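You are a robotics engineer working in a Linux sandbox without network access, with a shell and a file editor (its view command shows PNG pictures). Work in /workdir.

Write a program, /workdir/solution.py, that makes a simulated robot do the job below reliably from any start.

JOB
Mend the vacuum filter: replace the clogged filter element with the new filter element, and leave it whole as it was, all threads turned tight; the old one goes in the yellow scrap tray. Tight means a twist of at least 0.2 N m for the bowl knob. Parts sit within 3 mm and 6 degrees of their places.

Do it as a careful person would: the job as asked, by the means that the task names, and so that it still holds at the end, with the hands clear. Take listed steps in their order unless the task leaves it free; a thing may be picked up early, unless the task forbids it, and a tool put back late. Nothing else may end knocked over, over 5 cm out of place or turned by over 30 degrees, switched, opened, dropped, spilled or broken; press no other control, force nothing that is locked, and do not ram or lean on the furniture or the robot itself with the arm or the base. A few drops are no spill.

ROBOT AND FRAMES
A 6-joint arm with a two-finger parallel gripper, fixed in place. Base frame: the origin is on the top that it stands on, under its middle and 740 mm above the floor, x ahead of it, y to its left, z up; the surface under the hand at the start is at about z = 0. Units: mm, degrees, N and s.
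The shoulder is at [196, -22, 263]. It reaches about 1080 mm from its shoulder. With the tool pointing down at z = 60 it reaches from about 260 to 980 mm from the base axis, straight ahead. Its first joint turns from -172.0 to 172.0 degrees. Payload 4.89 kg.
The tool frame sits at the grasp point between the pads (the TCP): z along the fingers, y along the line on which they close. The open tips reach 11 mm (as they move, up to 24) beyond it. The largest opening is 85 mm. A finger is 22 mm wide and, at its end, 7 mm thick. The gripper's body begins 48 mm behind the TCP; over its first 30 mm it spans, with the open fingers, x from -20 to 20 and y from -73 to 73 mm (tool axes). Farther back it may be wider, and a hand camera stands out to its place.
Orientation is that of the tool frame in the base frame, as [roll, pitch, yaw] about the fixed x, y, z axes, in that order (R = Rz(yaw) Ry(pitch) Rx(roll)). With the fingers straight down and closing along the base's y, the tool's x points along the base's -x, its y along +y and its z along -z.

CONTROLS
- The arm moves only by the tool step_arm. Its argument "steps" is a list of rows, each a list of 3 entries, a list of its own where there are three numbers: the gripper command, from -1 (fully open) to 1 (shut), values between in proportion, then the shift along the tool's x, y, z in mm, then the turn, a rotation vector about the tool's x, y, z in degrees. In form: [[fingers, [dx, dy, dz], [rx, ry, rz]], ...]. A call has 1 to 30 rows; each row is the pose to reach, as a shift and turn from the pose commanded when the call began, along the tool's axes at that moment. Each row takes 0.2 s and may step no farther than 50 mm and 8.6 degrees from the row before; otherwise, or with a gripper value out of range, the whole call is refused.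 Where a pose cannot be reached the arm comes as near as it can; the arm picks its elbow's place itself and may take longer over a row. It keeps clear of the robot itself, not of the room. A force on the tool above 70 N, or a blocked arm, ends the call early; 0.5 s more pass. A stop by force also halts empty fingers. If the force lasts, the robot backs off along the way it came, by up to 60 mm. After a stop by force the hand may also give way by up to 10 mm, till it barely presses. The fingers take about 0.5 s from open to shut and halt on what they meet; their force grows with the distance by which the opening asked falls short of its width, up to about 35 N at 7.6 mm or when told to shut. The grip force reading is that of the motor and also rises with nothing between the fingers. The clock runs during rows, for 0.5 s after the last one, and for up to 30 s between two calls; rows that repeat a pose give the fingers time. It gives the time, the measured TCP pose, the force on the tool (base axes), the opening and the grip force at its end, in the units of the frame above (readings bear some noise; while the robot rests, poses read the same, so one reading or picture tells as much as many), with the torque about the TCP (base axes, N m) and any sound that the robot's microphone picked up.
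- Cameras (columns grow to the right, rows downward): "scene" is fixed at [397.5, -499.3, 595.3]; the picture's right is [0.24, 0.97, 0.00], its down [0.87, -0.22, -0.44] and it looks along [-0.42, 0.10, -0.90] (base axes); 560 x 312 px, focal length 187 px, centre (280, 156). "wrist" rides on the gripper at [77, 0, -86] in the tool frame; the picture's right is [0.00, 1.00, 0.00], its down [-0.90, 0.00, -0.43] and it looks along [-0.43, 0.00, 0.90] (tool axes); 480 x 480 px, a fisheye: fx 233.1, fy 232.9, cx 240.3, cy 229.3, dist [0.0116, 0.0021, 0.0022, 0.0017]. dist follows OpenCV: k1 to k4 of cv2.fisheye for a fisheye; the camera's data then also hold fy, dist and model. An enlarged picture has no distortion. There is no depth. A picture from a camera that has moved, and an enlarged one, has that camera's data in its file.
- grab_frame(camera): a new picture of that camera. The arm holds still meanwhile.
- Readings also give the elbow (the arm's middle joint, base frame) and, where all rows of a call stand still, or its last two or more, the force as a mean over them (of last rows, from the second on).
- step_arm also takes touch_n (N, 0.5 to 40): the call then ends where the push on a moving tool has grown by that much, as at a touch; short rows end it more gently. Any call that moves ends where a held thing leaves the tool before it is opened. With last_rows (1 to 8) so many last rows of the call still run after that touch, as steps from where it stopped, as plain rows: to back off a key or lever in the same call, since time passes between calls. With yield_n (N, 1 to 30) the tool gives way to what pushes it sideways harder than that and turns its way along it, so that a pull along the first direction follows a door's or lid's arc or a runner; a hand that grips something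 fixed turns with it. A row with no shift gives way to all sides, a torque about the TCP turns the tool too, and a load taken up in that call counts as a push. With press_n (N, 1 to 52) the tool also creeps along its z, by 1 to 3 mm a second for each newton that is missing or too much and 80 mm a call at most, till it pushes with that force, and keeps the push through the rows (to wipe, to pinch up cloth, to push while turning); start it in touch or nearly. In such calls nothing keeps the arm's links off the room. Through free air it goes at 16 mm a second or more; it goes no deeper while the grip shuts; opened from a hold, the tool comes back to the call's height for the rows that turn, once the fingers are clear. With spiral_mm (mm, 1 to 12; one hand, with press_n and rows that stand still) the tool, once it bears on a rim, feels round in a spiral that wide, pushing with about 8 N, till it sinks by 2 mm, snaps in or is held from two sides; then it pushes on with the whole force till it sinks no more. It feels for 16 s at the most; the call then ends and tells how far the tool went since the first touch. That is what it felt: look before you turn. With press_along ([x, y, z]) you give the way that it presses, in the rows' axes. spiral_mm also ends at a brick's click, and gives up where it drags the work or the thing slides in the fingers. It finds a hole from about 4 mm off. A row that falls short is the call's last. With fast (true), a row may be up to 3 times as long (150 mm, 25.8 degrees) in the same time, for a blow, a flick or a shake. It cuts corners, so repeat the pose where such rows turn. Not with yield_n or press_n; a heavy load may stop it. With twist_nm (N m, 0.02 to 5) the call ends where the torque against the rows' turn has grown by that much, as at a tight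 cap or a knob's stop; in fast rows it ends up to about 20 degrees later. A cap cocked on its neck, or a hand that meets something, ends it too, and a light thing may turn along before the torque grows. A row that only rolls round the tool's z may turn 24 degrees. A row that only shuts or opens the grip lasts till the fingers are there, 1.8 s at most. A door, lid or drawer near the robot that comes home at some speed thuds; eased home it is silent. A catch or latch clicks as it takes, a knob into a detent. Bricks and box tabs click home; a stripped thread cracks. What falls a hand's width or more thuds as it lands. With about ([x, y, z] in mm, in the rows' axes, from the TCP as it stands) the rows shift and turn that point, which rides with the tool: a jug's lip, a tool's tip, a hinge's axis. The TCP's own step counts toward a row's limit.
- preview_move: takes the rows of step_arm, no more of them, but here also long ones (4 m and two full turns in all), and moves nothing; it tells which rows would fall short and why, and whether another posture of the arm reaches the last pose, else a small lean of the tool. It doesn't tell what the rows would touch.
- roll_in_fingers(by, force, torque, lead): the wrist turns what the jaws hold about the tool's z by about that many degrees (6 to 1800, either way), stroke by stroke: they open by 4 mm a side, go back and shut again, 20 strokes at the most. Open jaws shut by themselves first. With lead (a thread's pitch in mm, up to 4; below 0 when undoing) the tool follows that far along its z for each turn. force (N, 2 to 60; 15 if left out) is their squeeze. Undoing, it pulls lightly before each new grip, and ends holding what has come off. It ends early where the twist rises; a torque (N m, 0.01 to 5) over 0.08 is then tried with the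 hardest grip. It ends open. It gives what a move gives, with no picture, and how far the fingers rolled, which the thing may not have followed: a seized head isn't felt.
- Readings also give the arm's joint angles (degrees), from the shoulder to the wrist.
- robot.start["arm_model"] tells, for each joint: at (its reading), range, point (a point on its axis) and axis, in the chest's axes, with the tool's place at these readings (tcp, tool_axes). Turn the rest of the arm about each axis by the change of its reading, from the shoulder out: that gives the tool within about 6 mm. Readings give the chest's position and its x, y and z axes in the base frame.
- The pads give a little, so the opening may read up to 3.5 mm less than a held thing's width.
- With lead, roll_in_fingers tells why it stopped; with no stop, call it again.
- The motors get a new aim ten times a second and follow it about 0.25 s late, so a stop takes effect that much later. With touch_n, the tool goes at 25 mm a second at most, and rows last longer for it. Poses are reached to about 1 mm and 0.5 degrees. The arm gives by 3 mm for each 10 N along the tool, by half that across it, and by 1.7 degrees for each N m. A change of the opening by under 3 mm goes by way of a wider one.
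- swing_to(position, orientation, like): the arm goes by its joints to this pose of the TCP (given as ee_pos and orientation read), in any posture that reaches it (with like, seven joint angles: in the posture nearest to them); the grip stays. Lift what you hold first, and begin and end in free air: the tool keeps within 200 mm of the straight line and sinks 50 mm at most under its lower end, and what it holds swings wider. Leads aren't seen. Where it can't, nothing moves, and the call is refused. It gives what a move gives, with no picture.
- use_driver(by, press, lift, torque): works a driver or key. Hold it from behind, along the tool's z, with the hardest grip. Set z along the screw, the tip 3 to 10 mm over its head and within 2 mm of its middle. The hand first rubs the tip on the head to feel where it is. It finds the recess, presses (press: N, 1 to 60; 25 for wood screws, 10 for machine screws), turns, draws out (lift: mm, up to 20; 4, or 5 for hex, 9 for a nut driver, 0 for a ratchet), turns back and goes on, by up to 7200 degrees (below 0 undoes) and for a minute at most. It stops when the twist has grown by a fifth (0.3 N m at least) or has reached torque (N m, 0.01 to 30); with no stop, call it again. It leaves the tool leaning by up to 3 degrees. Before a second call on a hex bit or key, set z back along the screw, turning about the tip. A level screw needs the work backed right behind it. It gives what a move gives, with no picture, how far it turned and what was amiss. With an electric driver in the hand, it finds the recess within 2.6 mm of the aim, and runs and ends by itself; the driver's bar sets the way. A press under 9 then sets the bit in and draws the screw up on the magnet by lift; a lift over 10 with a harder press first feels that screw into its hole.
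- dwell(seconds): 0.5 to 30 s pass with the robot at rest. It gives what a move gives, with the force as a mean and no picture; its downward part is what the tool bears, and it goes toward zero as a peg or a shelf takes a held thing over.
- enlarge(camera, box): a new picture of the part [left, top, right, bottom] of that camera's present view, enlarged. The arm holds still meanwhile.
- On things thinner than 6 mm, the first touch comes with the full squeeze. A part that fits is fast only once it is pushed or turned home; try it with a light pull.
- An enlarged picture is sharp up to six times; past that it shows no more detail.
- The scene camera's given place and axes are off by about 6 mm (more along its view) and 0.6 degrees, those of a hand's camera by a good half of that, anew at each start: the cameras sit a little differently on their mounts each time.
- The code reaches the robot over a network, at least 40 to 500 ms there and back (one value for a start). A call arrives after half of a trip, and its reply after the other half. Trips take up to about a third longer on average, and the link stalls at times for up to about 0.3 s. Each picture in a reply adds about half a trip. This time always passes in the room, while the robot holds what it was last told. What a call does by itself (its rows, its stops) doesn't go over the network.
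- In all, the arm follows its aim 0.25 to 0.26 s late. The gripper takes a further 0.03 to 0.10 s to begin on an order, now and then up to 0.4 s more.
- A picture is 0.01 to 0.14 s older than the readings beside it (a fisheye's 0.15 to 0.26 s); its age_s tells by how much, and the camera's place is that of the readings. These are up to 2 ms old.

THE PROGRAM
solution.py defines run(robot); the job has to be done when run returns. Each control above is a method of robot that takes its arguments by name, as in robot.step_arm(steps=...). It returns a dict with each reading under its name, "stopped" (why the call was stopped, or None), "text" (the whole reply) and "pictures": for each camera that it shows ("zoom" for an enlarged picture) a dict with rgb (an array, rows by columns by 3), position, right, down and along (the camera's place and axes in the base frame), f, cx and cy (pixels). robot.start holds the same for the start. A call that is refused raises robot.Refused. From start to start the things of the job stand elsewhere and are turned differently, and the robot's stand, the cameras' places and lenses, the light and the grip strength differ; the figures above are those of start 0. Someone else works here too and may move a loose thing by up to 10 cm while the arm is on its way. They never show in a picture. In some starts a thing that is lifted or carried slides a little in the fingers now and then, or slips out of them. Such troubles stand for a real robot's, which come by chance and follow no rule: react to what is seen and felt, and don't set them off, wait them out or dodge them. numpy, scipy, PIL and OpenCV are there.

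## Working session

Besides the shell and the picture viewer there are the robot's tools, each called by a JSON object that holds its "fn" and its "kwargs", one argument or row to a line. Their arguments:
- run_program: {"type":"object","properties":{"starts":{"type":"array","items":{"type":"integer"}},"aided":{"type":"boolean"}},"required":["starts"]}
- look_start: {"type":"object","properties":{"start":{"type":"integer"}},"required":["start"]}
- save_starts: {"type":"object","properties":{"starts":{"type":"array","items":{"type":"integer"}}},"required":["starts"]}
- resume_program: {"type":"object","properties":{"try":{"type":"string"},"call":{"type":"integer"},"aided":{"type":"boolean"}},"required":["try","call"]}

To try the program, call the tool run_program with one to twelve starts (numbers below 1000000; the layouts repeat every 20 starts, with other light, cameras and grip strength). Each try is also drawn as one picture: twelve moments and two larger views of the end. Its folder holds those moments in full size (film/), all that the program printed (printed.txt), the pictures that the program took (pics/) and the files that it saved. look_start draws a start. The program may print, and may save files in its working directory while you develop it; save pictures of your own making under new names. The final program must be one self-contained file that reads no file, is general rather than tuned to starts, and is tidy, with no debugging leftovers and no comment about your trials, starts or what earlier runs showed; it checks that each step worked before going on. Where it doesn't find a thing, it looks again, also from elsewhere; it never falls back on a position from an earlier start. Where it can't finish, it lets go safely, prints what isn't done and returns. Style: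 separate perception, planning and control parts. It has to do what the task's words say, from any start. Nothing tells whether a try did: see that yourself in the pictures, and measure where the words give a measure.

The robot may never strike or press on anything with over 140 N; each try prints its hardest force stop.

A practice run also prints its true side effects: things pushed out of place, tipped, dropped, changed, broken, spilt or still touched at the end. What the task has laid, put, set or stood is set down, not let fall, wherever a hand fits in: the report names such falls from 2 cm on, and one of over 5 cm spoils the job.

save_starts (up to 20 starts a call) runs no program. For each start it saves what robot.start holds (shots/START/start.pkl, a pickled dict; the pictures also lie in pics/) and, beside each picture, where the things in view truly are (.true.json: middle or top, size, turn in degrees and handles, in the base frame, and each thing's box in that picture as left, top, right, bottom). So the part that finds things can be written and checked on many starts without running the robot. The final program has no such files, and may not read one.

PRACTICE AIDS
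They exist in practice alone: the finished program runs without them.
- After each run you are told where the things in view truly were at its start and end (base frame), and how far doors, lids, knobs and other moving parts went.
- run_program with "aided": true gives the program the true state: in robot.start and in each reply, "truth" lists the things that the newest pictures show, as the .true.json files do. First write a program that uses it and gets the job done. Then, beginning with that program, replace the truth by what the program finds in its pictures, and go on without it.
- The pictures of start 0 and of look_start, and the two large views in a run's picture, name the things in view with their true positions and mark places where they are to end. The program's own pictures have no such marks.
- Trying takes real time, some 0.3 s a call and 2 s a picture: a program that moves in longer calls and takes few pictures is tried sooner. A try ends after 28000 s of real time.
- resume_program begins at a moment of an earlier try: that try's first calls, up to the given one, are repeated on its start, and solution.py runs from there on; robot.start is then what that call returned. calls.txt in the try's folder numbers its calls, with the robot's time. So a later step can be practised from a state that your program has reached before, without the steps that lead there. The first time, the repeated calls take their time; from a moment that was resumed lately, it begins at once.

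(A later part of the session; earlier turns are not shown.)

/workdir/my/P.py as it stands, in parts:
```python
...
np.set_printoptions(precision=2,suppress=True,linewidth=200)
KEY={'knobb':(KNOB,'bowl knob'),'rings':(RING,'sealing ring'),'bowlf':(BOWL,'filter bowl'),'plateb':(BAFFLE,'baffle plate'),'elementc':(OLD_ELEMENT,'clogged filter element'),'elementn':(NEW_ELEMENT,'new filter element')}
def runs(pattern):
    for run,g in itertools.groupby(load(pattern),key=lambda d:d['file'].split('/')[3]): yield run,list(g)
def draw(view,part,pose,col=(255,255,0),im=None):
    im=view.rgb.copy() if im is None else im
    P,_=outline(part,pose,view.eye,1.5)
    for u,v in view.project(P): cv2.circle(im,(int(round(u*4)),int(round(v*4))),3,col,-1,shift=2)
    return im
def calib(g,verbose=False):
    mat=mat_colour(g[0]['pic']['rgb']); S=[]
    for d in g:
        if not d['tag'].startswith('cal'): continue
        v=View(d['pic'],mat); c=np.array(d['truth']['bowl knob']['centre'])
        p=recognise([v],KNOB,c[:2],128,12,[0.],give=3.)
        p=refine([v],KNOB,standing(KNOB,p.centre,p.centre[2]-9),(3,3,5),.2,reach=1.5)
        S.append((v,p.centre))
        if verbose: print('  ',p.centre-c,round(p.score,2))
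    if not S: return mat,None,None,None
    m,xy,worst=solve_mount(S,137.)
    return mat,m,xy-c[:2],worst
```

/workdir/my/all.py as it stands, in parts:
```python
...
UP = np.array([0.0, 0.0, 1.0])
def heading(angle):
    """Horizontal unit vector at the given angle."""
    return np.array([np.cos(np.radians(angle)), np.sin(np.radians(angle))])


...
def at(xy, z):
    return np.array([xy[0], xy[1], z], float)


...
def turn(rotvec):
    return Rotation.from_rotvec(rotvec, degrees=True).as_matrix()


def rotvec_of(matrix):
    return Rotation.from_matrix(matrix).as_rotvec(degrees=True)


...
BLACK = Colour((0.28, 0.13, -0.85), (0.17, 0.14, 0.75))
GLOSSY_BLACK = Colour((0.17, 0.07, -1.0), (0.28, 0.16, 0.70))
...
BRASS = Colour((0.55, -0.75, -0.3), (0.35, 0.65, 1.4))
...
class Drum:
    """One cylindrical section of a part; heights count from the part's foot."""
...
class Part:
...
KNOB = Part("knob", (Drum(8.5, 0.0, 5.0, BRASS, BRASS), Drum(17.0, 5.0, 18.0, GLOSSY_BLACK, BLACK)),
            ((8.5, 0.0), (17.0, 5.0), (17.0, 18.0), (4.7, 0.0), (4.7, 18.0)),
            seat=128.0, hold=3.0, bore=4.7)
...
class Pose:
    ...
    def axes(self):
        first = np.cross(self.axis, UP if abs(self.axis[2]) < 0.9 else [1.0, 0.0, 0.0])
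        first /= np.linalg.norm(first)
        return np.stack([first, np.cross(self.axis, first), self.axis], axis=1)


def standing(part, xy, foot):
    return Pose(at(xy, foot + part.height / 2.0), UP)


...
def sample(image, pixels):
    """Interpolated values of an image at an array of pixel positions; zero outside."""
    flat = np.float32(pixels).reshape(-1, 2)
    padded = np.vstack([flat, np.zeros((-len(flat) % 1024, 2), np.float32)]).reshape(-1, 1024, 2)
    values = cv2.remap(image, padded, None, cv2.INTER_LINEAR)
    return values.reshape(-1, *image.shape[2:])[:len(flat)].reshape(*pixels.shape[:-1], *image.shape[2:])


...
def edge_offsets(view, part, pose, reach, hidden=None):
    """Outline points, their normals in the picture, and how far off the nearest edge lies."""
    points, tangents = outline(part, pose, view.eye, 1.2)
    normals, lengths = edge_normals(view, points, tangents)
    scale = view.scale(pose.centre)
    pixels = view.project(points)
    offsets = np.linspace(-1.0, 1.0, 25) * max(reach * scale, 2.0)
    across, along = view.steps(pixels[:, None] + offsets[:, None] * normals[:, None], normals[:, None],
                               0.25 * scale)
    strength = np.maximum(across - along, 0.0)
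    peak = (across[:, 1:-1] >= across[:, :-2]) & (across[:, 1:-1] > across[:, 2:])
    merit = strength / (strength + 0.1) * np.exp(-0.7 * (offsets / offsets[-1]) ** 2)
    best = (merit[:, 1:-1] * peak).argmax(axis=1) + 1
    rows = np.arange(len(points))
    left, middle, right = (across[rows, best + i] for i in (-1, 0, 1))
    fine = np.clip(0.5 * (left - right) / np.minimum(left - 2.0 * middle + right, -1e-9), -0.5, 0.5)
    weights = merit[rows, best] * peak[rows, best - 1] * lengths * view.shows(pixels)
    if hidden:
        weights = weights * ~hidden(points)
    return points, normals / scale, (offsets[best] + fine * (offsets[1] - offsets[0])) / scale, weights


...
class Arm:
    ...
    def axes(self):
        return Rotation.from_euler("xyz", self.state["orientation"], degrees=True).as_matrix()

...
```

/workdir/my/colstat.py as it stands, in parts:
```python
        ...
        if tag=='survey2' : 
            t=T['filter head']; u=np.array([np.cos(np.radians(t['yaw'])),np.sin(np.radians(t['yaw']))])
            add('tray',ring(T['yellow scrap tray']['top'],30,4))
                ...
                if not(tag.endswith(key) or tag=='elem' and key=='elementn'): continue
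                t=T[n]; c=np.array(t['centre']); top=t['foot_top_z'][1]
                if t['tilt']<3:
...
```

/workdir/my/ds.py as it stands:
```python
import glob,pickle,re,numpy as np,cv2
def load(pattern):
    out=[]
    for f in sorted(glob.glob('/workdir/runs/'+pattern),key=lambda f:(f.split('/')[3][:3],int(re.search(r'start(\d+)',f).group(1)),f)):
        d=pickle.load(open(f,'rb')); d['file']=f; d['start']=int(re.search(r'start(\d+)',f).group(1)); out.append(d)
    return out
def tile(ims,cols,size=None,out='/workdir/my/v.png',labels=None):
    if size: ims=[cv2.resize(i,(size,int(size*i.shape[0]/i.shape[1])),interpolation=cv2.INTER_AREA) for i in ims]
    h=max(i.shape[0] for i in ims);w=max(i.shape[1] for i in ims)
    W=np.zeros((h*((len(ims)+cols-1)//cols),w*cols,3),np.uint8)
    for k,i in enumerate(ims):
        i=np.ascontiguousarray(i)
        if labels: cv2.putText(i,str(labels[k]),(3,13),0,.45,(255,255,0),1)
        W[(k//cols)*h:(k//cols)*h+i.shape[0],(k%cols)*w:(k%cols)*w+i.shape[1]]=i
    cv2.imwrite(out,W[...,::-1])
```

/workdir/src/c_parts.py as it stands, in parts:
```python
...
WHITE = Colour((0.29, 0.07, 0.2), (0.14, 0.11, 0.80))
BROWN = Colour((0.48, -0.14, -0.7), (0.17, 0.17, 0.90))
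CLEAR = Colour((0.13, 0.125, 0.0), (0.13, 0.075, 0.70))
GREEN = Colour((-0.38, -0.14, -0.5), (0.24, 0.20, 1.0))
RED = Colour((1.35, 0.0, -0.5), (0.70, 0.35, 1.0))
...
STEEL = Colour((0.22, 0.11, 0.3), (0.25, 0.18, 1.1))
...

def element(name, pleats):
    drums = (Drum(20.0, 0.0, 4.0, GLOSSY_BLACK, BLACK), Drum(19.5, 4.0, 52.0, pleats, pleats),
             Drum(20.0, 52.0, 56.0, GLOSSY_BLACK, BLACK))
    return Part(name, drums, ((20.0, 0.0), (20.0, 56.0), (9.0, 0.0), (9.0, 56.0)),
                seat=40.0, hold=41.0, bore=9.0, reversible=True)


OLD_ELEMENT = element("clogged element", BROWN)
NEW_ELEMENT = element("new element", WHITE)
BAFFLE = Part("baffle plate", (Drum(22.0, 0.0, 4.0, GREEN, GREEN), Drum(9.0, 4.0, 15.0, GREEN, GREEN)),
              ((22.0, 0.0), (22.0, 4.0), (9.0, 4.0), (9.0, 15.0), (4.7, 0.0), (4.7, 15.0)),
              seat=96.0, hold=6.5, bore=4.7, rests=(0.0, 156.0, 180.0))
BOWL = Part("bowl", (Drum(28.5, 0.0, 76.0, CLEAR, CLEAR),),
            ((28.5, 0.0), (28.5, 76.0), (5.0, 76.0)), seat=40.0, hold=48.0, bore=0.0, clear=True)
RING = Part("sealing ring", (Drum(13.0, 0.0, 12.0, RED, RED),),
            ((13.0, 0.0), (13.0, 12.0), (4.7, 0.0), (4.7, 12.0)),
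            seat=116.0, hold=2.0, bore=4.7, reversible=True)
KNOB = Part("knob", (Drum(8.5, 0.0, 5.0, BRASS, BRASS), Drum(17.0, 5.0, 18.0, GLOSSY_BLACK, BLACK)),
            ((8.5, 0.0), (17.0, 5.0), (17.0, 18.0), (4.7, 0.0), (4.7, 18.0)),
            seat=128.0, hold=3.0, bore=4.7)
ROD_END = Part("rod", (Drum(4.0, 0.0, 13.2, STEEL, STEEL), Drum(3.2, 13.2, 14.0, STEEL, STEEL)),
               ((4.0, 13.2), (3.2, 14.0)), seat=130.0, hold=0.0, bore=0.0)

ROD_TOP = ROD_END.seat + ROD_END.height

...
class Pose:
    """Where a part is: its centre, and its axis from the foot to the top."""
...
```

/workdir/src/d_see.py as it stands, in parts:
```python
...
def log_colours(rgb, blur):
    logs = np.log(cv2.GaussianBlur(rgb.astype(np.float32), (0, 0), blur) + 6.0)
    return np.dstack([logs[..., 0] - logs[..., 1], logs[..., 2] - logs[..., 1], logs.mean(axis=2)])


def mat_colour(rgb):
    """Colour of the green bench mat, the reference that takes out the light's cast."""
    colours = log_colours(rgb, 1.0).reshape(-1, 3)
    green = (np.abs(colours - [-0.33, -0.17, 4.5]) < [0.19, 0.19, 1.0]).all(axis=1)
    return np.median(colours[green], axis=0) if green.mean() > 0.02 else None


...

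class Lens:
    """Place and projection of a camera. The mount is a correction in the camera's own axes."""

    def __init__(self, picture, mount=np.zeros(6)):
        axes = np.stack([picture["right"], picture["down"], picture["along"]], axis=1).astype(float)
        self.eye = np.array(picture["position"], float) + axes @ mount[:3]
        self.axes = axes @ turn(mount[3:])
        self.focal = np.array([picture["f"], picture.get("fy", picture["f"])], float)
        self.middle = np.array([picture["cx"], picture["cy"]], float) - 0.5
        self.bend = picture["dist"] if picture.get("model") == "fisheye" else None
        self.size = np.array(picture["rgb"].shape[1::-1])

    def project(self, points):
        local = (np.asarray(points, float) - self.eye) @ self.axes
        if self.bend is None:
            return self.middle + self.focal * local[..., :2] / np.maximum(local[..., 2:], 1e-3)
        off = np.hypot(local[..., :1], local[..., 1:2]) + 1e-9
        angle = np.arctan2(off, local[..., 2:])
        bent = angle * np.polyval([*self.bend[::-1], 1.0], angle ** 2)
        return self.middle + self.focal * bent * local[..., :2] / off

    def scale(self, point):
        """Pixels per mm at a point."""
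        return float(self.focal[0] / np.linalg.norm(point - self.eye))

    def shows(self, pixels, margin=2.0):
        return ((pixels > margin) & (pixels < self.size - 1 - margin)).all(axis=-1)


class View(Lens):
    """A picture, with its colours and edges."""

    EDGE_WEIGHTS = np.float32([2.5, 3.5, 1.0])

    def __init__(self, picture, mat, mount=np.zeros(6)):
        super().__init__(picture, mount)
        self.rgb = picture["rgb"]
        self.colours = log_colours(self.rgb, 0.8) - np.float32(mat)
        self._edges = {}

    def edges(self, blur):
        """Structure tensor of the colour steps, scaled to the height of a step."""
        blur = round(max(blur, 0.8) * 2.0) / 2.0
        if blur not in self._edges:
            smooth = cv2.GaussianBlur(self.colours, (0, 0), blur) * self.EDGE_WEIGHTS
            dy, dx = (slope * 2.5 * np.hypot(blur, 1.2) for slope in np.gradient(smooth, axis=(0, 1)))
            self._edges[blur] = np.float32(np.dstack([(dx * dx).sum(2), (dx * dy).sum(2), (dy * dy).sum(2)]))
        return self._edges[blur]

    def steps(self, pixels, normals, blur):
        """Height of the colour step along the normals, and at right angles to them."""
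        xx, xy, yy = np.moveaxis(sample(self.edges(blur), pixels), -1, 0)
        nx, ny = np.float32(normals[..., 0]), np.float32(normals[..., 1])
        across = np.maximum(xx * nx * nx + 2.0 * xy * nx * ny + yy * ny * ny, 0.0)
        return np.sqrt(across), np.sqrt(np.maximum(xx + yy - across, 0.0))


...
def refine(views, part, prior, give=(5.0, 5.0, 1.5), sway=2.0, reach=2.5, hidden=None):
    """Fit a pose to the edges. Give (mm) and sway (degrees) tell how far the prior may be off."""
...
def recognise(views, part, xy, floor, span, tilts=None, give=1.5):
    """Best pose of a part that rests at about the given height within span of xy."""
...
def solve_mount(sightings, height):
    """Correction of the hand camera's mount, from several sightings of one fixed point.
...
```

```bash
cd /workdir && python - <<'E'
s=open('src/d_see.py').read()
a=s.index("class Lens:"); b=s.index("    def project(self, points):")
s=s[:a]+'''def camera_axes(picture):
    return turn(rotvec_of(np.stack([picture["right"], picture["down"], picture["along"]], axis=1)))


class Lens:
    """Place and projection of a camera."""

    def __init__(self, picture, eye, axes):
        self.eye, self.axes = np.array(eye, float), axes
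        self.focal = np.array([picture["f"], picture.get("fy", picture["f"])], float)
        self.middle = np.array([picture["cx"], picture["cy"]], float) - 0.5
        self.bend = picture["dist"] if picture.get("model") == "fisheye" else None
        self.size = np.array(picture["rgb"].shape[1::-1])

'''+s[b:]
a=s.index("    EDGE_WEIGHTS"); b=s.index("    def steps(self")
s=s[:a]+'''    EDGE_CHANNELS = np.float32([[0.33, 0.34, 0.33], [2.0, -2.0, 0.0], [0.0, -3.0, 3.0]])

    def __init__(self, picture, eye, axes, mat):
        super().__init__(picture, eye, axes)
        self.rgb, self.mat = picture["rgb"], np.float32(mat)
        self.colours = log_colours(self.rgb, 0.8) - self.mat
        self._edges = {}

    def edges(self, blur):
        """Structure tensor of the colour steps, as a share of the brightness round them."""
        blur = round(max(blur, 1.0) * 2.0) / 2.0
        if blur not in self._edges:
            balanced = self.rgb * np.exp(-np.float32([self.mat[0], 0.0, self.mat[1]]))
            smooth = cv2.GaussianBlur(balanced @ self.EDGE_CHANNELS.T, (0, 0), blur)
            gain = 2.5 * np.hypot(blur, 1.2) / (cv2.GaussianBlur(smooth[..., 0], (0, 0), 12.0) + 6.0)
            dy, dx = (slope * gain[..., None] for slope in np.gradient(smooth, axis=(0, 1)))
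            self._edges[blur] = np.float32(np.dstack([(dx * dx).sum(2), (dx * dy).sum(2), (dy * dy).sum(2)]))
        return self._edges[blur]

'''+s[b:]
open('src/d_see.py','w').write(s)
s=open('my/P.py').read()
s=s[:s.index("def calib(")]+'''C0=turn(rotvec_of(np.array([[0,1,0],[-.9033,0,-.4291],[-.4291,0,.9033]]).T)); E0=np.array([76.76,0,-86.43])
def mkview(d,mat,m=np.zeros(6)):
    R=Rotation.from_euler('xyz',d['ori'],degrees=True).as_matrix()
    return View(d['pic'],d['pos']+R@(E0+C0@m[:3]),R@C0@turn(m[3:]),mat)
def calib(g,verbose=False):
    mat=mat_colour(g[0]['pic']['rgb']); S=[]
    for d in g:
        if not d['tag'].startswith('cal'): continue
        v=mkview(d,mat); c=np.array(d['truth']['bowl knob']['centre'])
        p=recognise([v],KNOB,c[:2],128,12,[0.],give=5.)
        p=refine([v],KNOB,standing(KNOB,p.centre,p.centre[2]-9),(3,3,5),.2,reach=1.5)
        S.append((v,p.centre))
    if not S: return mat,None,None,None
    m,xy,worst=solve_mount(S,137.)
    r=[]
    for v,seen in S:
        local=v.axes.T@(seen-v.eye); miss=v.eye+v.axes@(m[:3]+turn(m[3:])@local)-at(xy,137); ray=(seen-v.eye)/np.linalg.norm(local)
        r.append([*(v.axes.T@(miss-(miss@ray)*ray))[:2],miss@ray])
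    return mat,m,xy-c[:2],np.array(r)
'''
open('my/P.py','w').write(s)
E
cd my && cat > t.py <<'E'
import P
from P import *
G=[g for run,g in runs('01[12]_*/d*.pkl')]
for rt,rb,zb in((17,17,5),(16.8,16.8,5),(16.6,17,5),(16.6,16.6,5)):
    P.KNOB=Part("knob", (Drum(8.5, 0.0, 5.0, BRASS, BRASS), Drum(rb, zb, 18.0, GLOSSY_BLACK, BLACK)),((8.5, 0.0), (rb, zb), (rt, 18.0), (4.7, 0.0), (4.7, 18.0)),seat=128.0, hold=3.0, bore=4.7)
    o=[calib(g)[1:] for g in G]
    print(rt,rb,'mount mean',np.mean([x[0] for x in o],0),'std',np.std([x[0] for x in o],0),'xy err std',np.std([x[1] for x in o],0))
    R=np.array([x[2] for x in o]); print(R.mean(0).T,R.std(0).T[2],sep='\n')
E
python t.py
```

```text
17 17 mount mean [ 0.38 -1.79 -2.66 -0.61  0.04  0.02] std [2.17 2.69 3.17 0.38 0.16 0.08] xy err std [0.38 0.28]
[[ 0.05 -0.04  0.02  0.05 -0.06]
 [-0.11  0.05 -0.05  0.1  -0.14]
 [ 3.56  0.43  0.23  0.61  3.84]]
[0.89 2.27 1.99 1.71 1.48]
16.8 16.8 mount mean [ 0.38 -1.29 -1.29 -0.47  0.04  0.02] std [2.15 2.58 3.37 0.32 0.18 0.09] xy err std [0.36 0.27]
[[ 0.04 -0.04  0.    0.07 -0.05]
 [-0.09  0.1  -0.06  0.07 -0.11]
 [ 2.47  0.86  0.01  0.31  2.64]]
[0.81 1.29 1.85 1.58 1.27]
16.6 17 mount mean [ 0.35 -1.58 -0.82 -0.52  0.05  0.02] std [2.18 2.37 3.45 0.22 0.18 0.09] xy err std [0.32 0.29]
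[[ 0.02 -0.07  0.01  0.07 -0.04]
 [-0.1   0.1  -0.1   0.1  -0.12]
 [ 1.32  1.03 -0.04  1.01  1.78]]
[0.54 1.02 2.15 0.99 1.09]
16.6 16.6 mount mean [ 0.34 -0.9  -0.02 -0.36  0.05  0.02] std [2.18 2.3  3.64 0.19 0.19 0.09] xy err std [0.33 0.27]
[[ 0.04 -0.05  0.01  0.05 -0.06]
 [-0.06  0.05 -0.05  0.07 -0.09]
 [ 1.19  0.46  0.22  0.43  1.34]]
[0.29 0.62 1.27 0.55 0.72]
```

```bash
cd /workdir && sed -i 's/Drum(17.0, 5.0, 18.0, GLOSSY_BLACK, BLACK)/Drum(16.5, 5.0, 18.0, GLOSSY_BLACK, BLACK)/; s/((8.5, 0.0), (17.0, 5.0), (17.0, 18.0)/((8.5, 0.0), (16.5, 5.0), (16.5, 18.0)/' src/c_parts.py && cd my && cat > dims.py <<'E'
from P import *
import pickle,os
from collections import defaultdict
CAL={}
for run,g in runs('01[124]_*/d*.pkl'):
    mat,m,e,r=calib(g); CAL[g[0]['start']]=(mat,m)
pickle.dump(CAL,open('cal.pkl','wb'))
print(np.mean([c[1] for c in CAL.values()],0))
acc=defaultdict(list)
def add(part,v,pose):
    pts,nrm,off,w=edge_offsets(v,part,pose,1.2)
    loc=(pts-(pose.centre-pose.axis*part.height/2))@pose.axes; r=np.hypot(loc[:,0],loc[:,1])
    rad=(loc*[1,1,0]/r[:,None])@pose.axes.T; base=v.project(pts)
    J=np.stack([((v.project(pts+.01*rad)-base)*nrm).sum(1),((v.project(pts+.01*pose.axis)-base)*nrm).sum(1)],1)/.01
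    done=np.zeros(len(r),bool)
    for R,z in part.rims:
        k=(abs(r-R)<.01)&(abs(loc[:,2]-z)<.01); done|=k
        if k.any(): acc[part.name,R,z].append((J[k],off[k],w[k]))
    for R in set(r[~done].round(2)):
        k=~done&(abs(r-R)<.02); acc[part.name,R,-1].append((J[k],off[k],w[k]))
for run,g in runs('01[1234]_*/d*.pkl'):
    mat,m=CAL[g[0]['start']]
    for d in g:
        tag=d['tag']; kind,_,key=tag.partition('_')
        if tag=='elem': kind,key='mid','elementn'
        if tag.startswith('cal'): kind,key='near','knobb'
        if kind=='s':
            c=np.array(d['truth']['filter head']['centre']); v=mkview(d,mat,m); p=recognise([v],ROD_END,c[:2],130,4,[0.],give=.1); p=refine([v],ROD_END,standing(ROD_END,p.centre,130),(3,3,.05),.05,1.); add(ROD_END,v,p)
        if kind not in('near','close','mid'): continue
        part,n=KEY[key]; t=d['truth'][n]; c=np.array(t['centre'])
        if 2<t['tilt']<178: continue
        v=mkview(d,mat,m)
        p=refine([v],part,Pose(at(c,t['foot_top_z'][0]+part.height/2),UP*(1 if t['tilt']<5 else -1)),(3,3,.05),.05)
        add(part,v,p)
for k,L in sorted(acc.items()):
    J,o,w=(np.concatenate(x) for x in zip(*L)); ww=w.copy()
    for i in range(5):
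        x=np.linalg.solve(J.T@(J*ww[:,None])+np.eye(2)*.5,J.T@(o*ww)); ww=w/(1+((o-J@x)/.3)**2)
    print(k,len(L),'dr,dz',x,'strength',w.mean().round(2),'mad',np.median(abs(o-J@x)).round(2))
E
python dims.py
```

```text
[ 0.36 -0.55  0.63 -0.25  0.04  0.01]
('baffle plate', 4.7, 0.0) 6 dr,dz [-0.16  1.08] strength 0.8 mad 0.24
('baffle plate', 4.7, 15.0) 11 dr,dz [-0.19 -0.8 ] strength 0.86 mad 0.13
('baffle plate', np.float64(9.0), -1) 11 dr,dz [-0.02 -0.  ] strength 0.26 mad 0.11
('baffle plate', 9.0, 4.0) 11 dr,dz [-0.17 -0.11] strength 0.73 mad 0.16
('baffle plate', 9.0, 15.0) 11 dr,dz [-0.03 -0.6 ] strength 0.82 mad 0.13
('baffle plate', 22.0, 0.0) 17 dr,dz [-0.31  0.6 ] strength 0.77 mad 0.18
('baffle plate', 22.0, 4.0) 17 dr,dz [-0.31 -0.3 ] strength 0.8 mad 0.15
('bowl', 5.0, 76.0) 12 dr,dz [-0.14  0.78] strength 0.65 mad 0.19
('bowl', np.float64(28.5), -1) 12 dr,dz [-0.06 -0.  ] strength 0.21 mad 0.11
('bowl', 28.5, 0.0) 12 dr,dz [-0.12  0.53] strength 0.35 mad 0.33
('bowl', 28.5, 76.0) 12 dr,dz [-0.13 -1.34] strength 0.63 mad 0.14
('clogged element', 9.0, 56.0) 2 dr,dz [0.05 0.52] strength 0.77 mad 0.15
('clogged element', np.float64(19.5), -1) 2 dr,dz [ 0.33 -0.  ] strength 0.15 mad 0.28
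('clogged element', 20.0, 0.0) 2 dr,dz [ 0.3  -0.18] strength 0.72 mad 0.13
('clogged element', 20.0, 56.0) 2 dr,dz [0.44 0.23] strength 0.66 mad 0.24
('knob', 4.7, 0.0) 15 dr,dz [-0.34  0.14] strength 0.93 mad 0.05
('knob', 4.7, 18.0) 126 dr,dz [0.2  0.43] strength 0.72 mad 0.22
('knob', 8.5, 0.0) 15 dr,dz [-0.03 -0.11] strength 1.0 mad 0.05
('knob', np.float64(16.5), -1) 141 dr,dz [0.01 0.  ] strength 0.35 mad 0.1
('knob', 16.5, 5.0) 141 dr,dz [-0.02  0.55] strength 0.81 mad 0.08
('knob', 16.5, 18.0) 141 dr,dz [ 0.05 -0.2 ] strength 0.81 mad 0.06
('new element', 9.0, 56.0) 44 dr,dz [-0.01  0.24] strength 0.86 mad 0.17
('new element', np.float64(19.5), -1) 24 dr,dz [ 0.36 -0.  ] strength 0.26 mad 0.23
('new element', 20.0, 0.0) 44 dr,dz [ 0.   -0.95] strength 0.71 mad 0.16
('new element', 20.0, 56.0) 44 dr,dz [0.31 0.48] strength 0.79 mad 0.19
('rod', 3.2, 14.0) 28 dr,dz [-0.22  0.68] strength 0.65 mad 0.05
('rod', np.float64(4.0), -1) 28 dr,dz [-0.08 -0.  ] strength 0.4 mad 0.06
('rod', 4.0, 13.2) 28 dr,dz [-0.04 -0.24] strength 0.68 mad 0.11
('sealing ring', 4.7, 0.0) 6 dr,dz [-0.35  0.44] strength 0.91 mad 0.04
('sealing ring', 4.7, 12.0) 17 dr,dz [-0.36 -0.42] strength 0.91 mad 0.05
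('sealing ring', np.float64(13.0), -1) 23 dr,dz [-0.05 -0.  ] strength 0.27 mad 0.04
('sealing ring', 13.0, 0.0) 23 dr,dz [-0.09  0.4 ] strength 0.85 mad 0.12
('sealing ring', 13.0, 12.0) 23 dr,dz [ 0.01 -0.28] strength 0.93 mad 0.06
```

```bash
cd /workdir && python - <<'E'
s=open('src/c_parts.py').read()
a=s.index("def element("); b=s.index("ROD_TOP =")
s=s[:a]+'''def element(name, pleats):
    drums = (Drum(20.2, 0.0, 4.0, GLOSSY_BLACK, BLACK), Drum(19.9, 4.0, 52.0, pleats, pleats),
             Drum(20.2, 52.0, 56.0, GLOSSY_BLACK, BLACK))
    return Part(name, drums, rims=((20.2, 0.0), (20.2, 56.0), (9.0, 0.0), (9.0, 56.0)),
                seat=40.0, hold=41.0, bore=9.0, reversible=True)


OLD_ELEMENT = element("clogged element", BROWN)
NEW_ELEMENT = element("new element", WHITE)
BAFFLE = Part("baffle plate", (Drum(21.7, 0.0, 3.8, GREEN, GREEN), Drum(8.9, 3.8, 15.0, GREEN, GREEN)),
              rims=((21.7, 0.4), (21.7, 3.8), (8.9, 3.8), (8.9, 14.6), (4.5, 0.3), (4.5, 14.6)),
              seat=96.0, hold=6.5, bore=4.7, rests=(0.0, 156.0, 180.0))
BOWL = Part("bowl", (Drum(28.4, 0.0, 76.0, CLEAR, CLEAR),),
            rims=((28.4, 0.4), (28.4, 74.8), (4.9, 76.0)), seat=40.0, hold=48.0, bore=0.0, clear=True)
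RING = Part("sealing ring", (Drum(13.0, 0.0, 12.0, RED, RED),),
            rims=((13.0, 0.3), (13.0, 11.7), (4.4, 0.3), (4.4, 11.7)),
            seat=116.0, hold=2.0, bore=4.7, reversible=True)
KNOB = Part("knob", (Drum(8.5, 0.0, 5.4, BRASS, BRASS), Drum(16.5, 5.4, 18.0, GLOSSY_BLACK, BLACK)),
            rims=((8.5, 0.0), (16.5, 5.4), (16.5, 17.8), (4.4, 0.0), (4.9, 18.0)),
            seat=128.0, hold=3.0, bore=4.7)
ROD_END = Part("rod", (Drum(3.95, 0.0, 13.0, STEEL, STEEL), Drum(3.0, 13.0, 14.0, STEEL, STEEL)),
               rims=((3.95, 13.0), (3.0, 14.0)), seat=130.0, hold=0.0, bore=0.0)

'''+s[b:]
open('src/c_parts.py','w').write(s)
E
cd my && python dims.py | grep -v "^('b\|^('cl\|^('se\|^('new" && cat > rec.py <<'E'
from P import *
import pickle
CAL=pickle.load(open('cal.pkl','rb')); rng=np.random.default_rng(0)
kind=sys.argv[1]; ims=[];labs=[]; res=[]
for run,g in runs('01[34]_*/d*.pkl'):
    mat,m=CAL[g[0]['start']]
    for i,d in enumerate(g):
        k,_,key=d['tag'].partition('_')
        if k.replace('close','near')!=kind: continue
        part,n=KEY[key]; t=d['truth'][n]; c=np.array(t['centre']); v=mkview(d,mat,m); t0=time.time()
        if n not in d['now']: continue
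        p=recognise([v],part,c[:2]+rng.uniform(-10,10,2),0,20); t0=time.time()-t0
        tt=t['tilt'] if not part.reversible else min(t['tilt'],180-t['tilt'])
        e=p.centre-c; bad=np.linalg.norm(e)>2.5 or abs(p.tilt-tt)>10
        res.append((part.name,p.score,np.linalg.norm(e),bad,t0))
        if bad: print(run,key,'true tilt',t['tilt'],'got',round(p.tilt),e,round(p.score,2)); ims.append(draw(v,part,p)); labs.append(f'{key} {t["tilt"]} {p.tilt:.0f}')
for nme in sorted(set(r[0] for r in res)):
    R=np.array([r[1:] for r in res if r[0]==nme],float); print(nme,len(R),'score',np.percentile(R[:,0],[0,20,50,100]),'err',np.median(R[:,1]).round(2),'bad',R[:,2].sum(),'time',R[:,3].mean().round(1))
if ims: tile(ims[:18],6,300,labels=labs)
E
python rec.py near
```

```text
[ 0.36 -0.44  1.06 -0.21  0.03  0.01]
('knob', 4.4, 0.0) 15 dr,dz [-0.05  0.28] strength 0.99 mad 0.05
('knob', 4.9, 18.0) 126 dr,dz [0.07 0.21] strength 0.72 mad 0.14
('knob', np.float64(8.5), -1) 15 dr,dz [-0.11 -0.  ] strength 0.26 mad 0.08
('knob', 8.5, 0.0) 15 dr,dz [-0.04  0.03] strength 1.0 mad 0.04
('knob', np.float64(16.5), -1) 141 dr,dz [-0.02  0.  ] strength 0.35 mad 0.11
('knob', 16.5, 5.4) 141 dr,dz [-0.02  0.17] strength 0.82 mad 0.07
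('knob', 16.5, 17.8) 141 dr,dz [ 0.02 -0.13] strength 0.81 mad 0.06
('rod', 3.0, 14.0) 28 dr,dz [-0.03  0.42] strength 0.66 mad 0.04
('rod', np.float64(3.95), -1) 28 dr,dz [-0.03 -0.  ] strength 0.4 mad 0.05
('rod', 3.95, 13.0) 28 dr,dz [-0.   -0.32] strength 0.68 mad 0.11
013_start0 bowlf true tilt 0 got 180 [ 0.01  0.17 -2.47] 0.56
013_start7 bowlf true tilt 0 got 180 [ 0.3   0.51 -1.8 ] 0.51
014_start1 bowlf true tilt 0 got 180 [-0.84  0.49 -1.31] 0.51
014_start1 elementn true tilt 0 got 1 [-1.15 -0.73  2.25] 0.69
014_start1 elementn true tilt 0 got 1 [-1.27  0.35  2.87] 0.67
014_start5 elementn true tilt 0 got 1 [-0.82  1.66  2.49] 0.68
014_start6 bowlf true tilt 0 got 179 [-0.38 -0.2  -1.73] 0.59
014_start9 bowlf true tilt 0 got 180 [-0.42  0.59 -2.16] 0.55
014_start9 plateb true tilt 19 got 157 [-4.99  3.21 -4.02] 0.44
014_start9 elementn true tilt 0 got 2 [0.58 1.08 2.22] 0.64
baffle plate 9 score [0.44 0.67 0.69 0.81] err 1.26 bad 1.0 time 0.6
bowl 12 score [0.49 0.52 0.58 0.64] err 1.48 bad 5.0 time 1.1
clogged element 9 score [0.5  0.62 0.64 0.78] err 1.6 bad 0.0 time 0.7
knob 10 score [0.41 0.64 0.67 0.74] err 0.72 bad 0.0 time 0.9
new element 21 score [0.56 0.63 0.66 0.81] err 1.51 bad 4.0 time 0.7
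sealing ring 9 score [0.88 0.88 0.89 0.9 ] err 0.74 bad 0.0 time 0.6
```

```bash
cd /workdir/my && python rec.py mid; python rec.py farz | tail -22; cat > t.py <<'E'
from P import *
import pickle
CAL=pickle.load(open('cal.pkl','rb')); ims=[];labs=[]
for run,g in runs('014_*/d*bowlf.pkl'):
    mat,m=CAL[g[0]['start']]
    for d in g:
        t=d['truth']['filter bowl']
        if d['tag'][:3] in('nea','mid') and t['tilt']>5:
            v=mkview(d,mat,m); p=recognise([v],BOWL,np.array(t['centre'][:2]),0,10); im=np.clip((v.rgb/v.rgb.mean()*128-128)*2.5+128,0,255).astype(np.uint8); ims.append(draw(v,BOWL,p,im=im)); labs.append(f'{p.score:.2f}')
tile(ims[:18],6,320,labels=labs)
E
python t.py
```

```text
014_start1 bowlf true tilt 90 got 91 [ 0.48 -2.39  0.85] 0.55
014_start1 bowlf true tilt 100 got 89 [ 1.61 -5.08 -5.28] 0.41
014_start1 bowlf true tilt 100 got 90 [-0.3   5.5  -4.71] 0.44
014_start1 elementn true tilt 0 got 0 [-1.51  1.01  1.78] 0.64
014_start6 plateb true tilt 180 got 157 [1.66 0.22 1.31] 0.8
014_start6 plateb true tilt 156 got 180 [ 0.75  1.3  -3.27] 0.76
014_start9 bowlf true tilt 90 got 91 [-0.01  2.7  -0.24] 0.61
014_start9 plateb true tilt 180 got 156 [1.36 0.22 0.93] 0.76
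014_start9 plateb true tilt 19 got 156 [-4.91  1.2  -3.92] 0.53
014_start9 plateb true tilt 19 got 157 [-5.48 -0.96 -4.01] 0.54
014_start9 elementc true tilt 0 got 1 [ -3.55  -3.92 -39.89] 0.26
014_start9 elementc true tilt 0 got 1 [  3.72  -0.73 -39.83] 0.27
baffle plate 14 score [0.53 0.72 0.76 0.8 ] err 1.78 bad 5.0 time 0.5
bowl 20 score [0.41 0.52 0.57 0.65] err 1.45 bad 4.0 time 0.9
clogged element 20 score [0.26 0.63 0.74 0.81] err 1.07 bad 2.0 time 0.6
knob 18 score [0.45 0.66 0.7  0.76] err 0.88 bad 0.0 time 0.8
new element 24 score [0.59 0.67 0.7  0.8 ] err 1.39 bad 1.0 time 0.6
sealing ring 14 score [0.89 0.9  0.91 0.92] err 0.65 bad 0.0 time 0.5
014_start1 rings true tilt 180 got 0 [-1.8  -1.98 -0.43] 0.81
014_start1 bowlf true tilt 100 got 89 [-1.03  2.41 -4.57] 0.4
014_start1 elementc true tilt 90 got 90 [ 1.21 -2.26  0.13] 0.51
014_start6 knobb true tilt 180 got 180 [ 1.79 -2.28 -0.39] 0.7
014_start6 rings true tilt 0 got 0 [-2.74 -0.48 -0.3 ] 0.83
014_start6 elementc true tilt 90 got 90 [-2.52 -0.4   1.29] 0.56
014_start6 elementc true tilt 90 got 91 [-0.09 -2.17  1.32] 0.71
014_start9 plateb true tilt 0 got 0 [ 1.3   1.78 -1.47] 0.72
014_start9 plateb true tilt 19 got 159 [-7.53 -3.73 -3.5 ] 0.5
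014_start9 elementc true tilt 0 got 1 [  4.75   1.68 -39.92] 0.3
014_start9 elementn true tilt 90 got 92 [-1.69 -2.41  0.54] 0.66
baffle plate 7 score [0.5  0.63 0.68 0.78] err 1.93 bad 2.0 time 0.5
bowl 11 score [0.4  0.43 0.49 0.54] err 1.32 bad 1.0 time 0.9
clogged element 10 score [0.3  0.52 0.6  0.79] err 2.29 bad 4.0 time 0.7
knob 10 score [0.36 0.53 0.61 0.7 ] err 2.06 bad 1.0 time 0.9
new element 12 score [0.6  0.65 0.67 0.71] err 1.73 bad 1.0 time 0.6
sealing ring 8 score [0.8  0.81 0.83 0.89] err 2.19 bad 2.0 time 0.5
```

View /workdir/my/v.png

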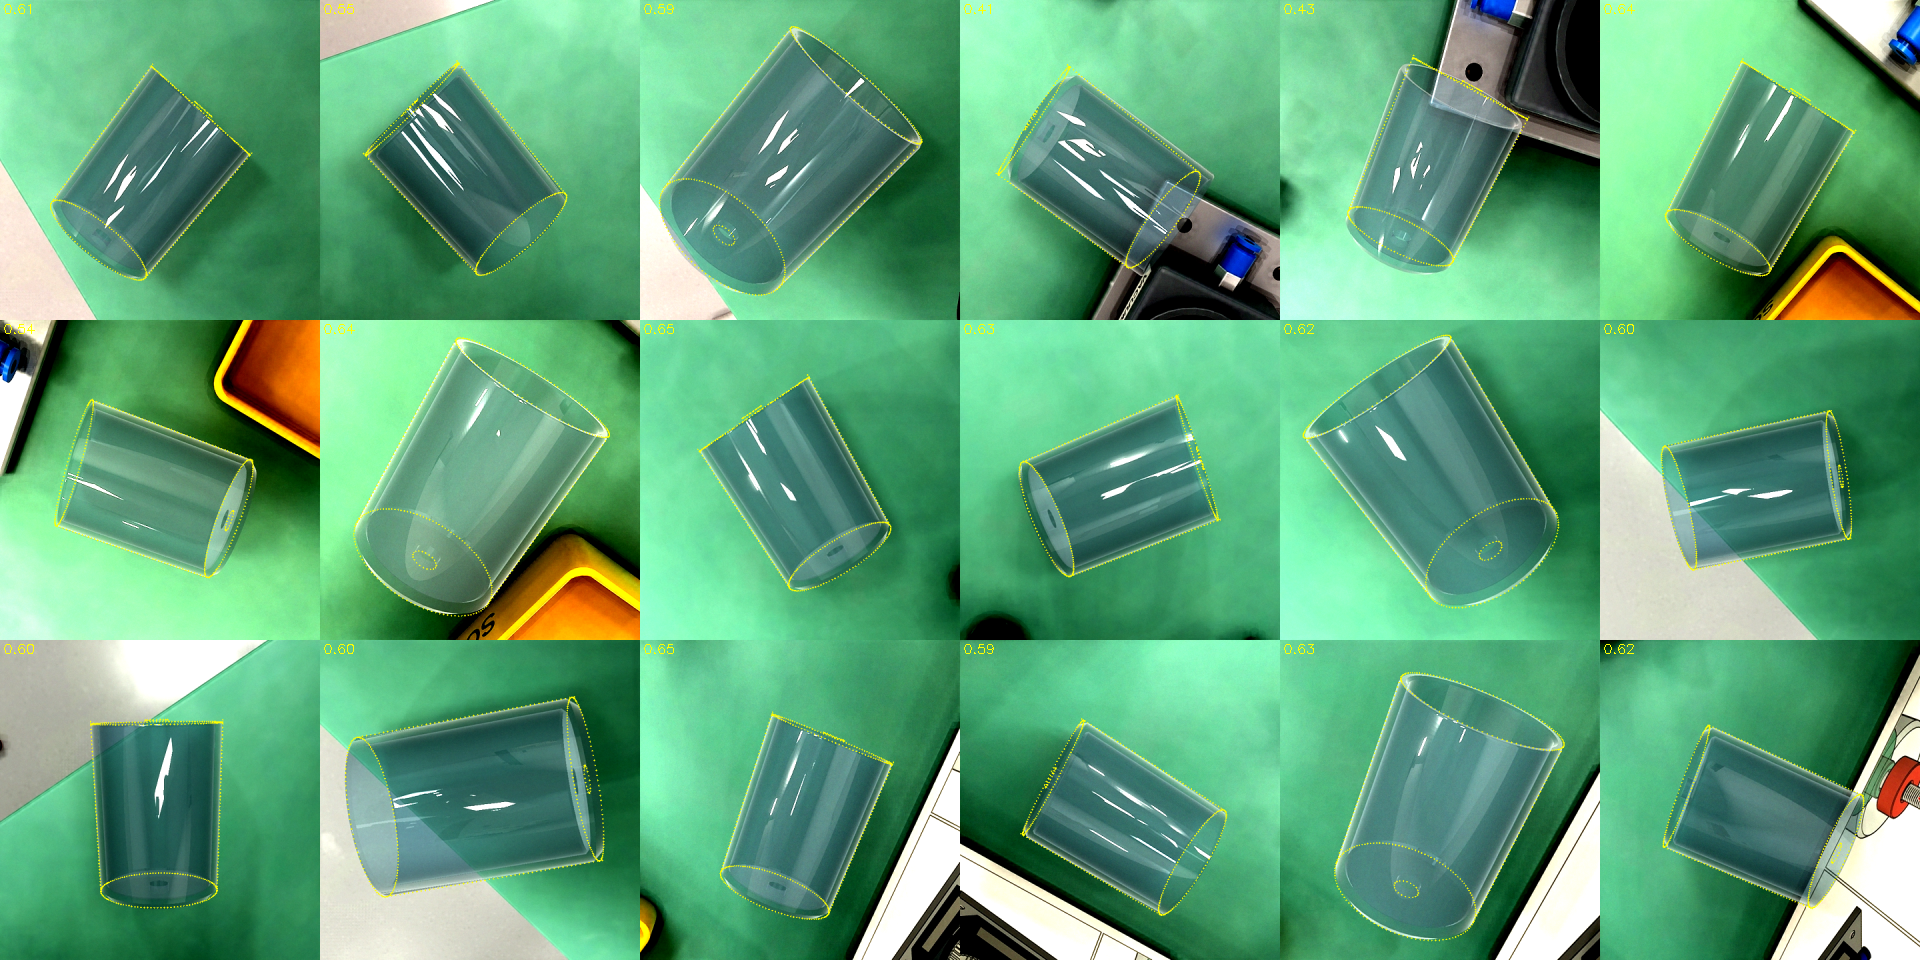

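```bash
cd /workdir/my && cat > t.py <<'E'
from P import *
import pickle
CAL=pickle.load(open('cal.pkl','rb')); ims=[];labs=[]
def ends(v,pose):
    out=[]
    i=np.arange(150)+.5; disc=(23*np.sqrt(i/150)*heading(137.5*i)).T@pose.axes[:,:2].T
    for sgn in(-1,1,0):
        pts=pose.centre+sgn*37*pose.axis+disc
        if sgn==0: pts=pose.centre+disc*.8+np.outer(np.linspace(-25,25,150),pose.axis)
        ray=pts-v.eye; keep=np.ones(150,bool)
        for o in(-1,1):
            if o==sgn: continue
            c=pose.centre+o*37*pose.axis; t=((c-v.eye)@pose.axis)/(ray@pose.axis); keep&=np.linalg.norm(v.eye+ray*t[:,None]-c,axis=1)>29
        col=sample(v.colours,v.project(pts[keep])) if keep.any() else np.zeros((1,3))
        cos=abs(ray.mean(0)@pose.axis)/np.linalg.norm(ray.mean(0))
        out.append((np.median(col,0)[:2]*100,round(cos*keep.mean(),2)))
    return out
for run,g in runs('01[34]_*/d*bowlf.pkl'):
    mat,m=CAL[g[0]['start']]
    for d in g:
        t=d['truth']['filter bowl']
        if d['tag'][:3] in('nea','mid','clo'):
            v=mkview(d,mat,m); p=recognise([v],BOWL,np.array(t['centre'][:2]),0,10)
            if p.axis@[1,.3,2]<0: p.axis=-p.axis
            print(run[4:],d['tag'][:4],t['tilt'],' | '.join(f'{a.round(0)} w{b}' for a,b in ends(v,p)))
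E
python t.py
```

```text
start0 clos 0 [18. 10.] w0.46 | [14. 13.] w0.71 | [0. 0.] w0.0
start2 clos 0 [15.  8.] w0.54 | [11. 13.] w0.73 | [0. 0.] w0.0
start7 clos 0 [19.  9.] w0.39 | [11. 13.] w0.7 | [0. 0.] w0.0
start1 mid_ 0 [0. 0.] w0.0 | [11. 13.] w0.36 | [0. 0.] w0.0
start1 mid_ 0 [15.  9.] w0.01 | [14. 14.] w0.39 | [0. 0.] w0.0
start1 near 0 [17.  9.] w0.46 | [ 8. 12.] w0.7 | [0. 0.] w0.0
start1 mid_ 90 [5. 5.] w0.0 | [10. 13.] w0.28 | [11. 14.] w0.14
start1 mid_ 90 [4. 8.] w0.24 | [4. 8.] w0.05 | [11. 14.] w0.1
start1 near 90 [10.  9.] w0.14 | [ 7. 12.] w0.5 | [12. 14.] w0.32
start1 mid_ 100 [1. 6.] w0.05 | [17. 18.] w0.22 | [13. 14.] w0.09
start1 mid_ 100 [ 7. 12.] w0.28 | [21. 15.] w0.01 | [12. 14.] w0.15
start5 mid_ 90 [14. 14.] w0.28 | [2. 4.] w0.0 | [ 9. 13.] w0.15
start5 mid_ 90 [14. 14.] w0.19 | [3. 8.] w0.1 | [10. 13.] w0.05
start5 near 90 [15. 13.] w0.52 | [6. 8.] w0.15 | [11. 13.] w0.33
start6 mid_ 0 [0. 0.] w0.0 | [14. 14.] w0.35 | [0. 0.] w0.0
start6 mid_ 0 [0. 0.] w0.0 | [13. 13.] w0.36 | [0. 0.] w0.0
start6 near 0 [19.  9.] w0.42 | [14. 14.] w0.71 | [0. 0.] w0.0
start6 mid_ 90 [3. 4.] w0.0 | [14. 13.] w0.28 | [10. 13.] w0.14
start6 mid_ 90 [3. 7.] w0.05 | [16. 14.] w0.23 | [11. 13.] w0.09
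start6 near 90 [6. 8.] w0.15 | [ 9. 12.] w0.52 | [11. 13.] w0.33
start6 mid_ 90 [20. 15.] w0.16 | [11. 10.] w0.13 | [10. 14.] w0.02
start6 mid_ 90 [2. 7.] w0.02 | [14. 14.] w0.29 | [10. 14.] w0.16
start6 near 90 [20. 15.] w0.26 | [12. 10.] w0.14 | [10. 13.] w0.06
start9 mid_ 0 [21.  9.] w0.01 | [14. 13.] w0.39 | [0. 0.] w0.0
start9 mid_ 0 [21.  9.] w0.01 | [15. 13.] w0.38 | [0. 0.] w0.0
start9 near 0 [19.  9.] w0.52 | [11. 13.] w0.72 | [0. 0.] w0.0
start9 mid_ 90 [14. 13.] w0.3 | [5. 7.] w0.03 | [11. 13.] w0.17
start9 mid_ 90 [8. 8.] w0.07 | [5. 7.] w0.21 | [11. 13.] w0.07
start9 near 90 [11. 13.] w0.55 | [8. 8.] w0.21 | [13. 13.] w0.36
start9 mid_ 90 [4. 8.] w0.08 | [23. 11.] w0.2 | [13. 13.] w0.06
start9 mid_ 90 [7. 7.] w0.0 | [22. 10.] w0.27 | [12. 13.] w0.14
start9 near 90 [5. 7.] w0.08 | [22. 11.] w0.32 | [15. 13.] w0.13
```

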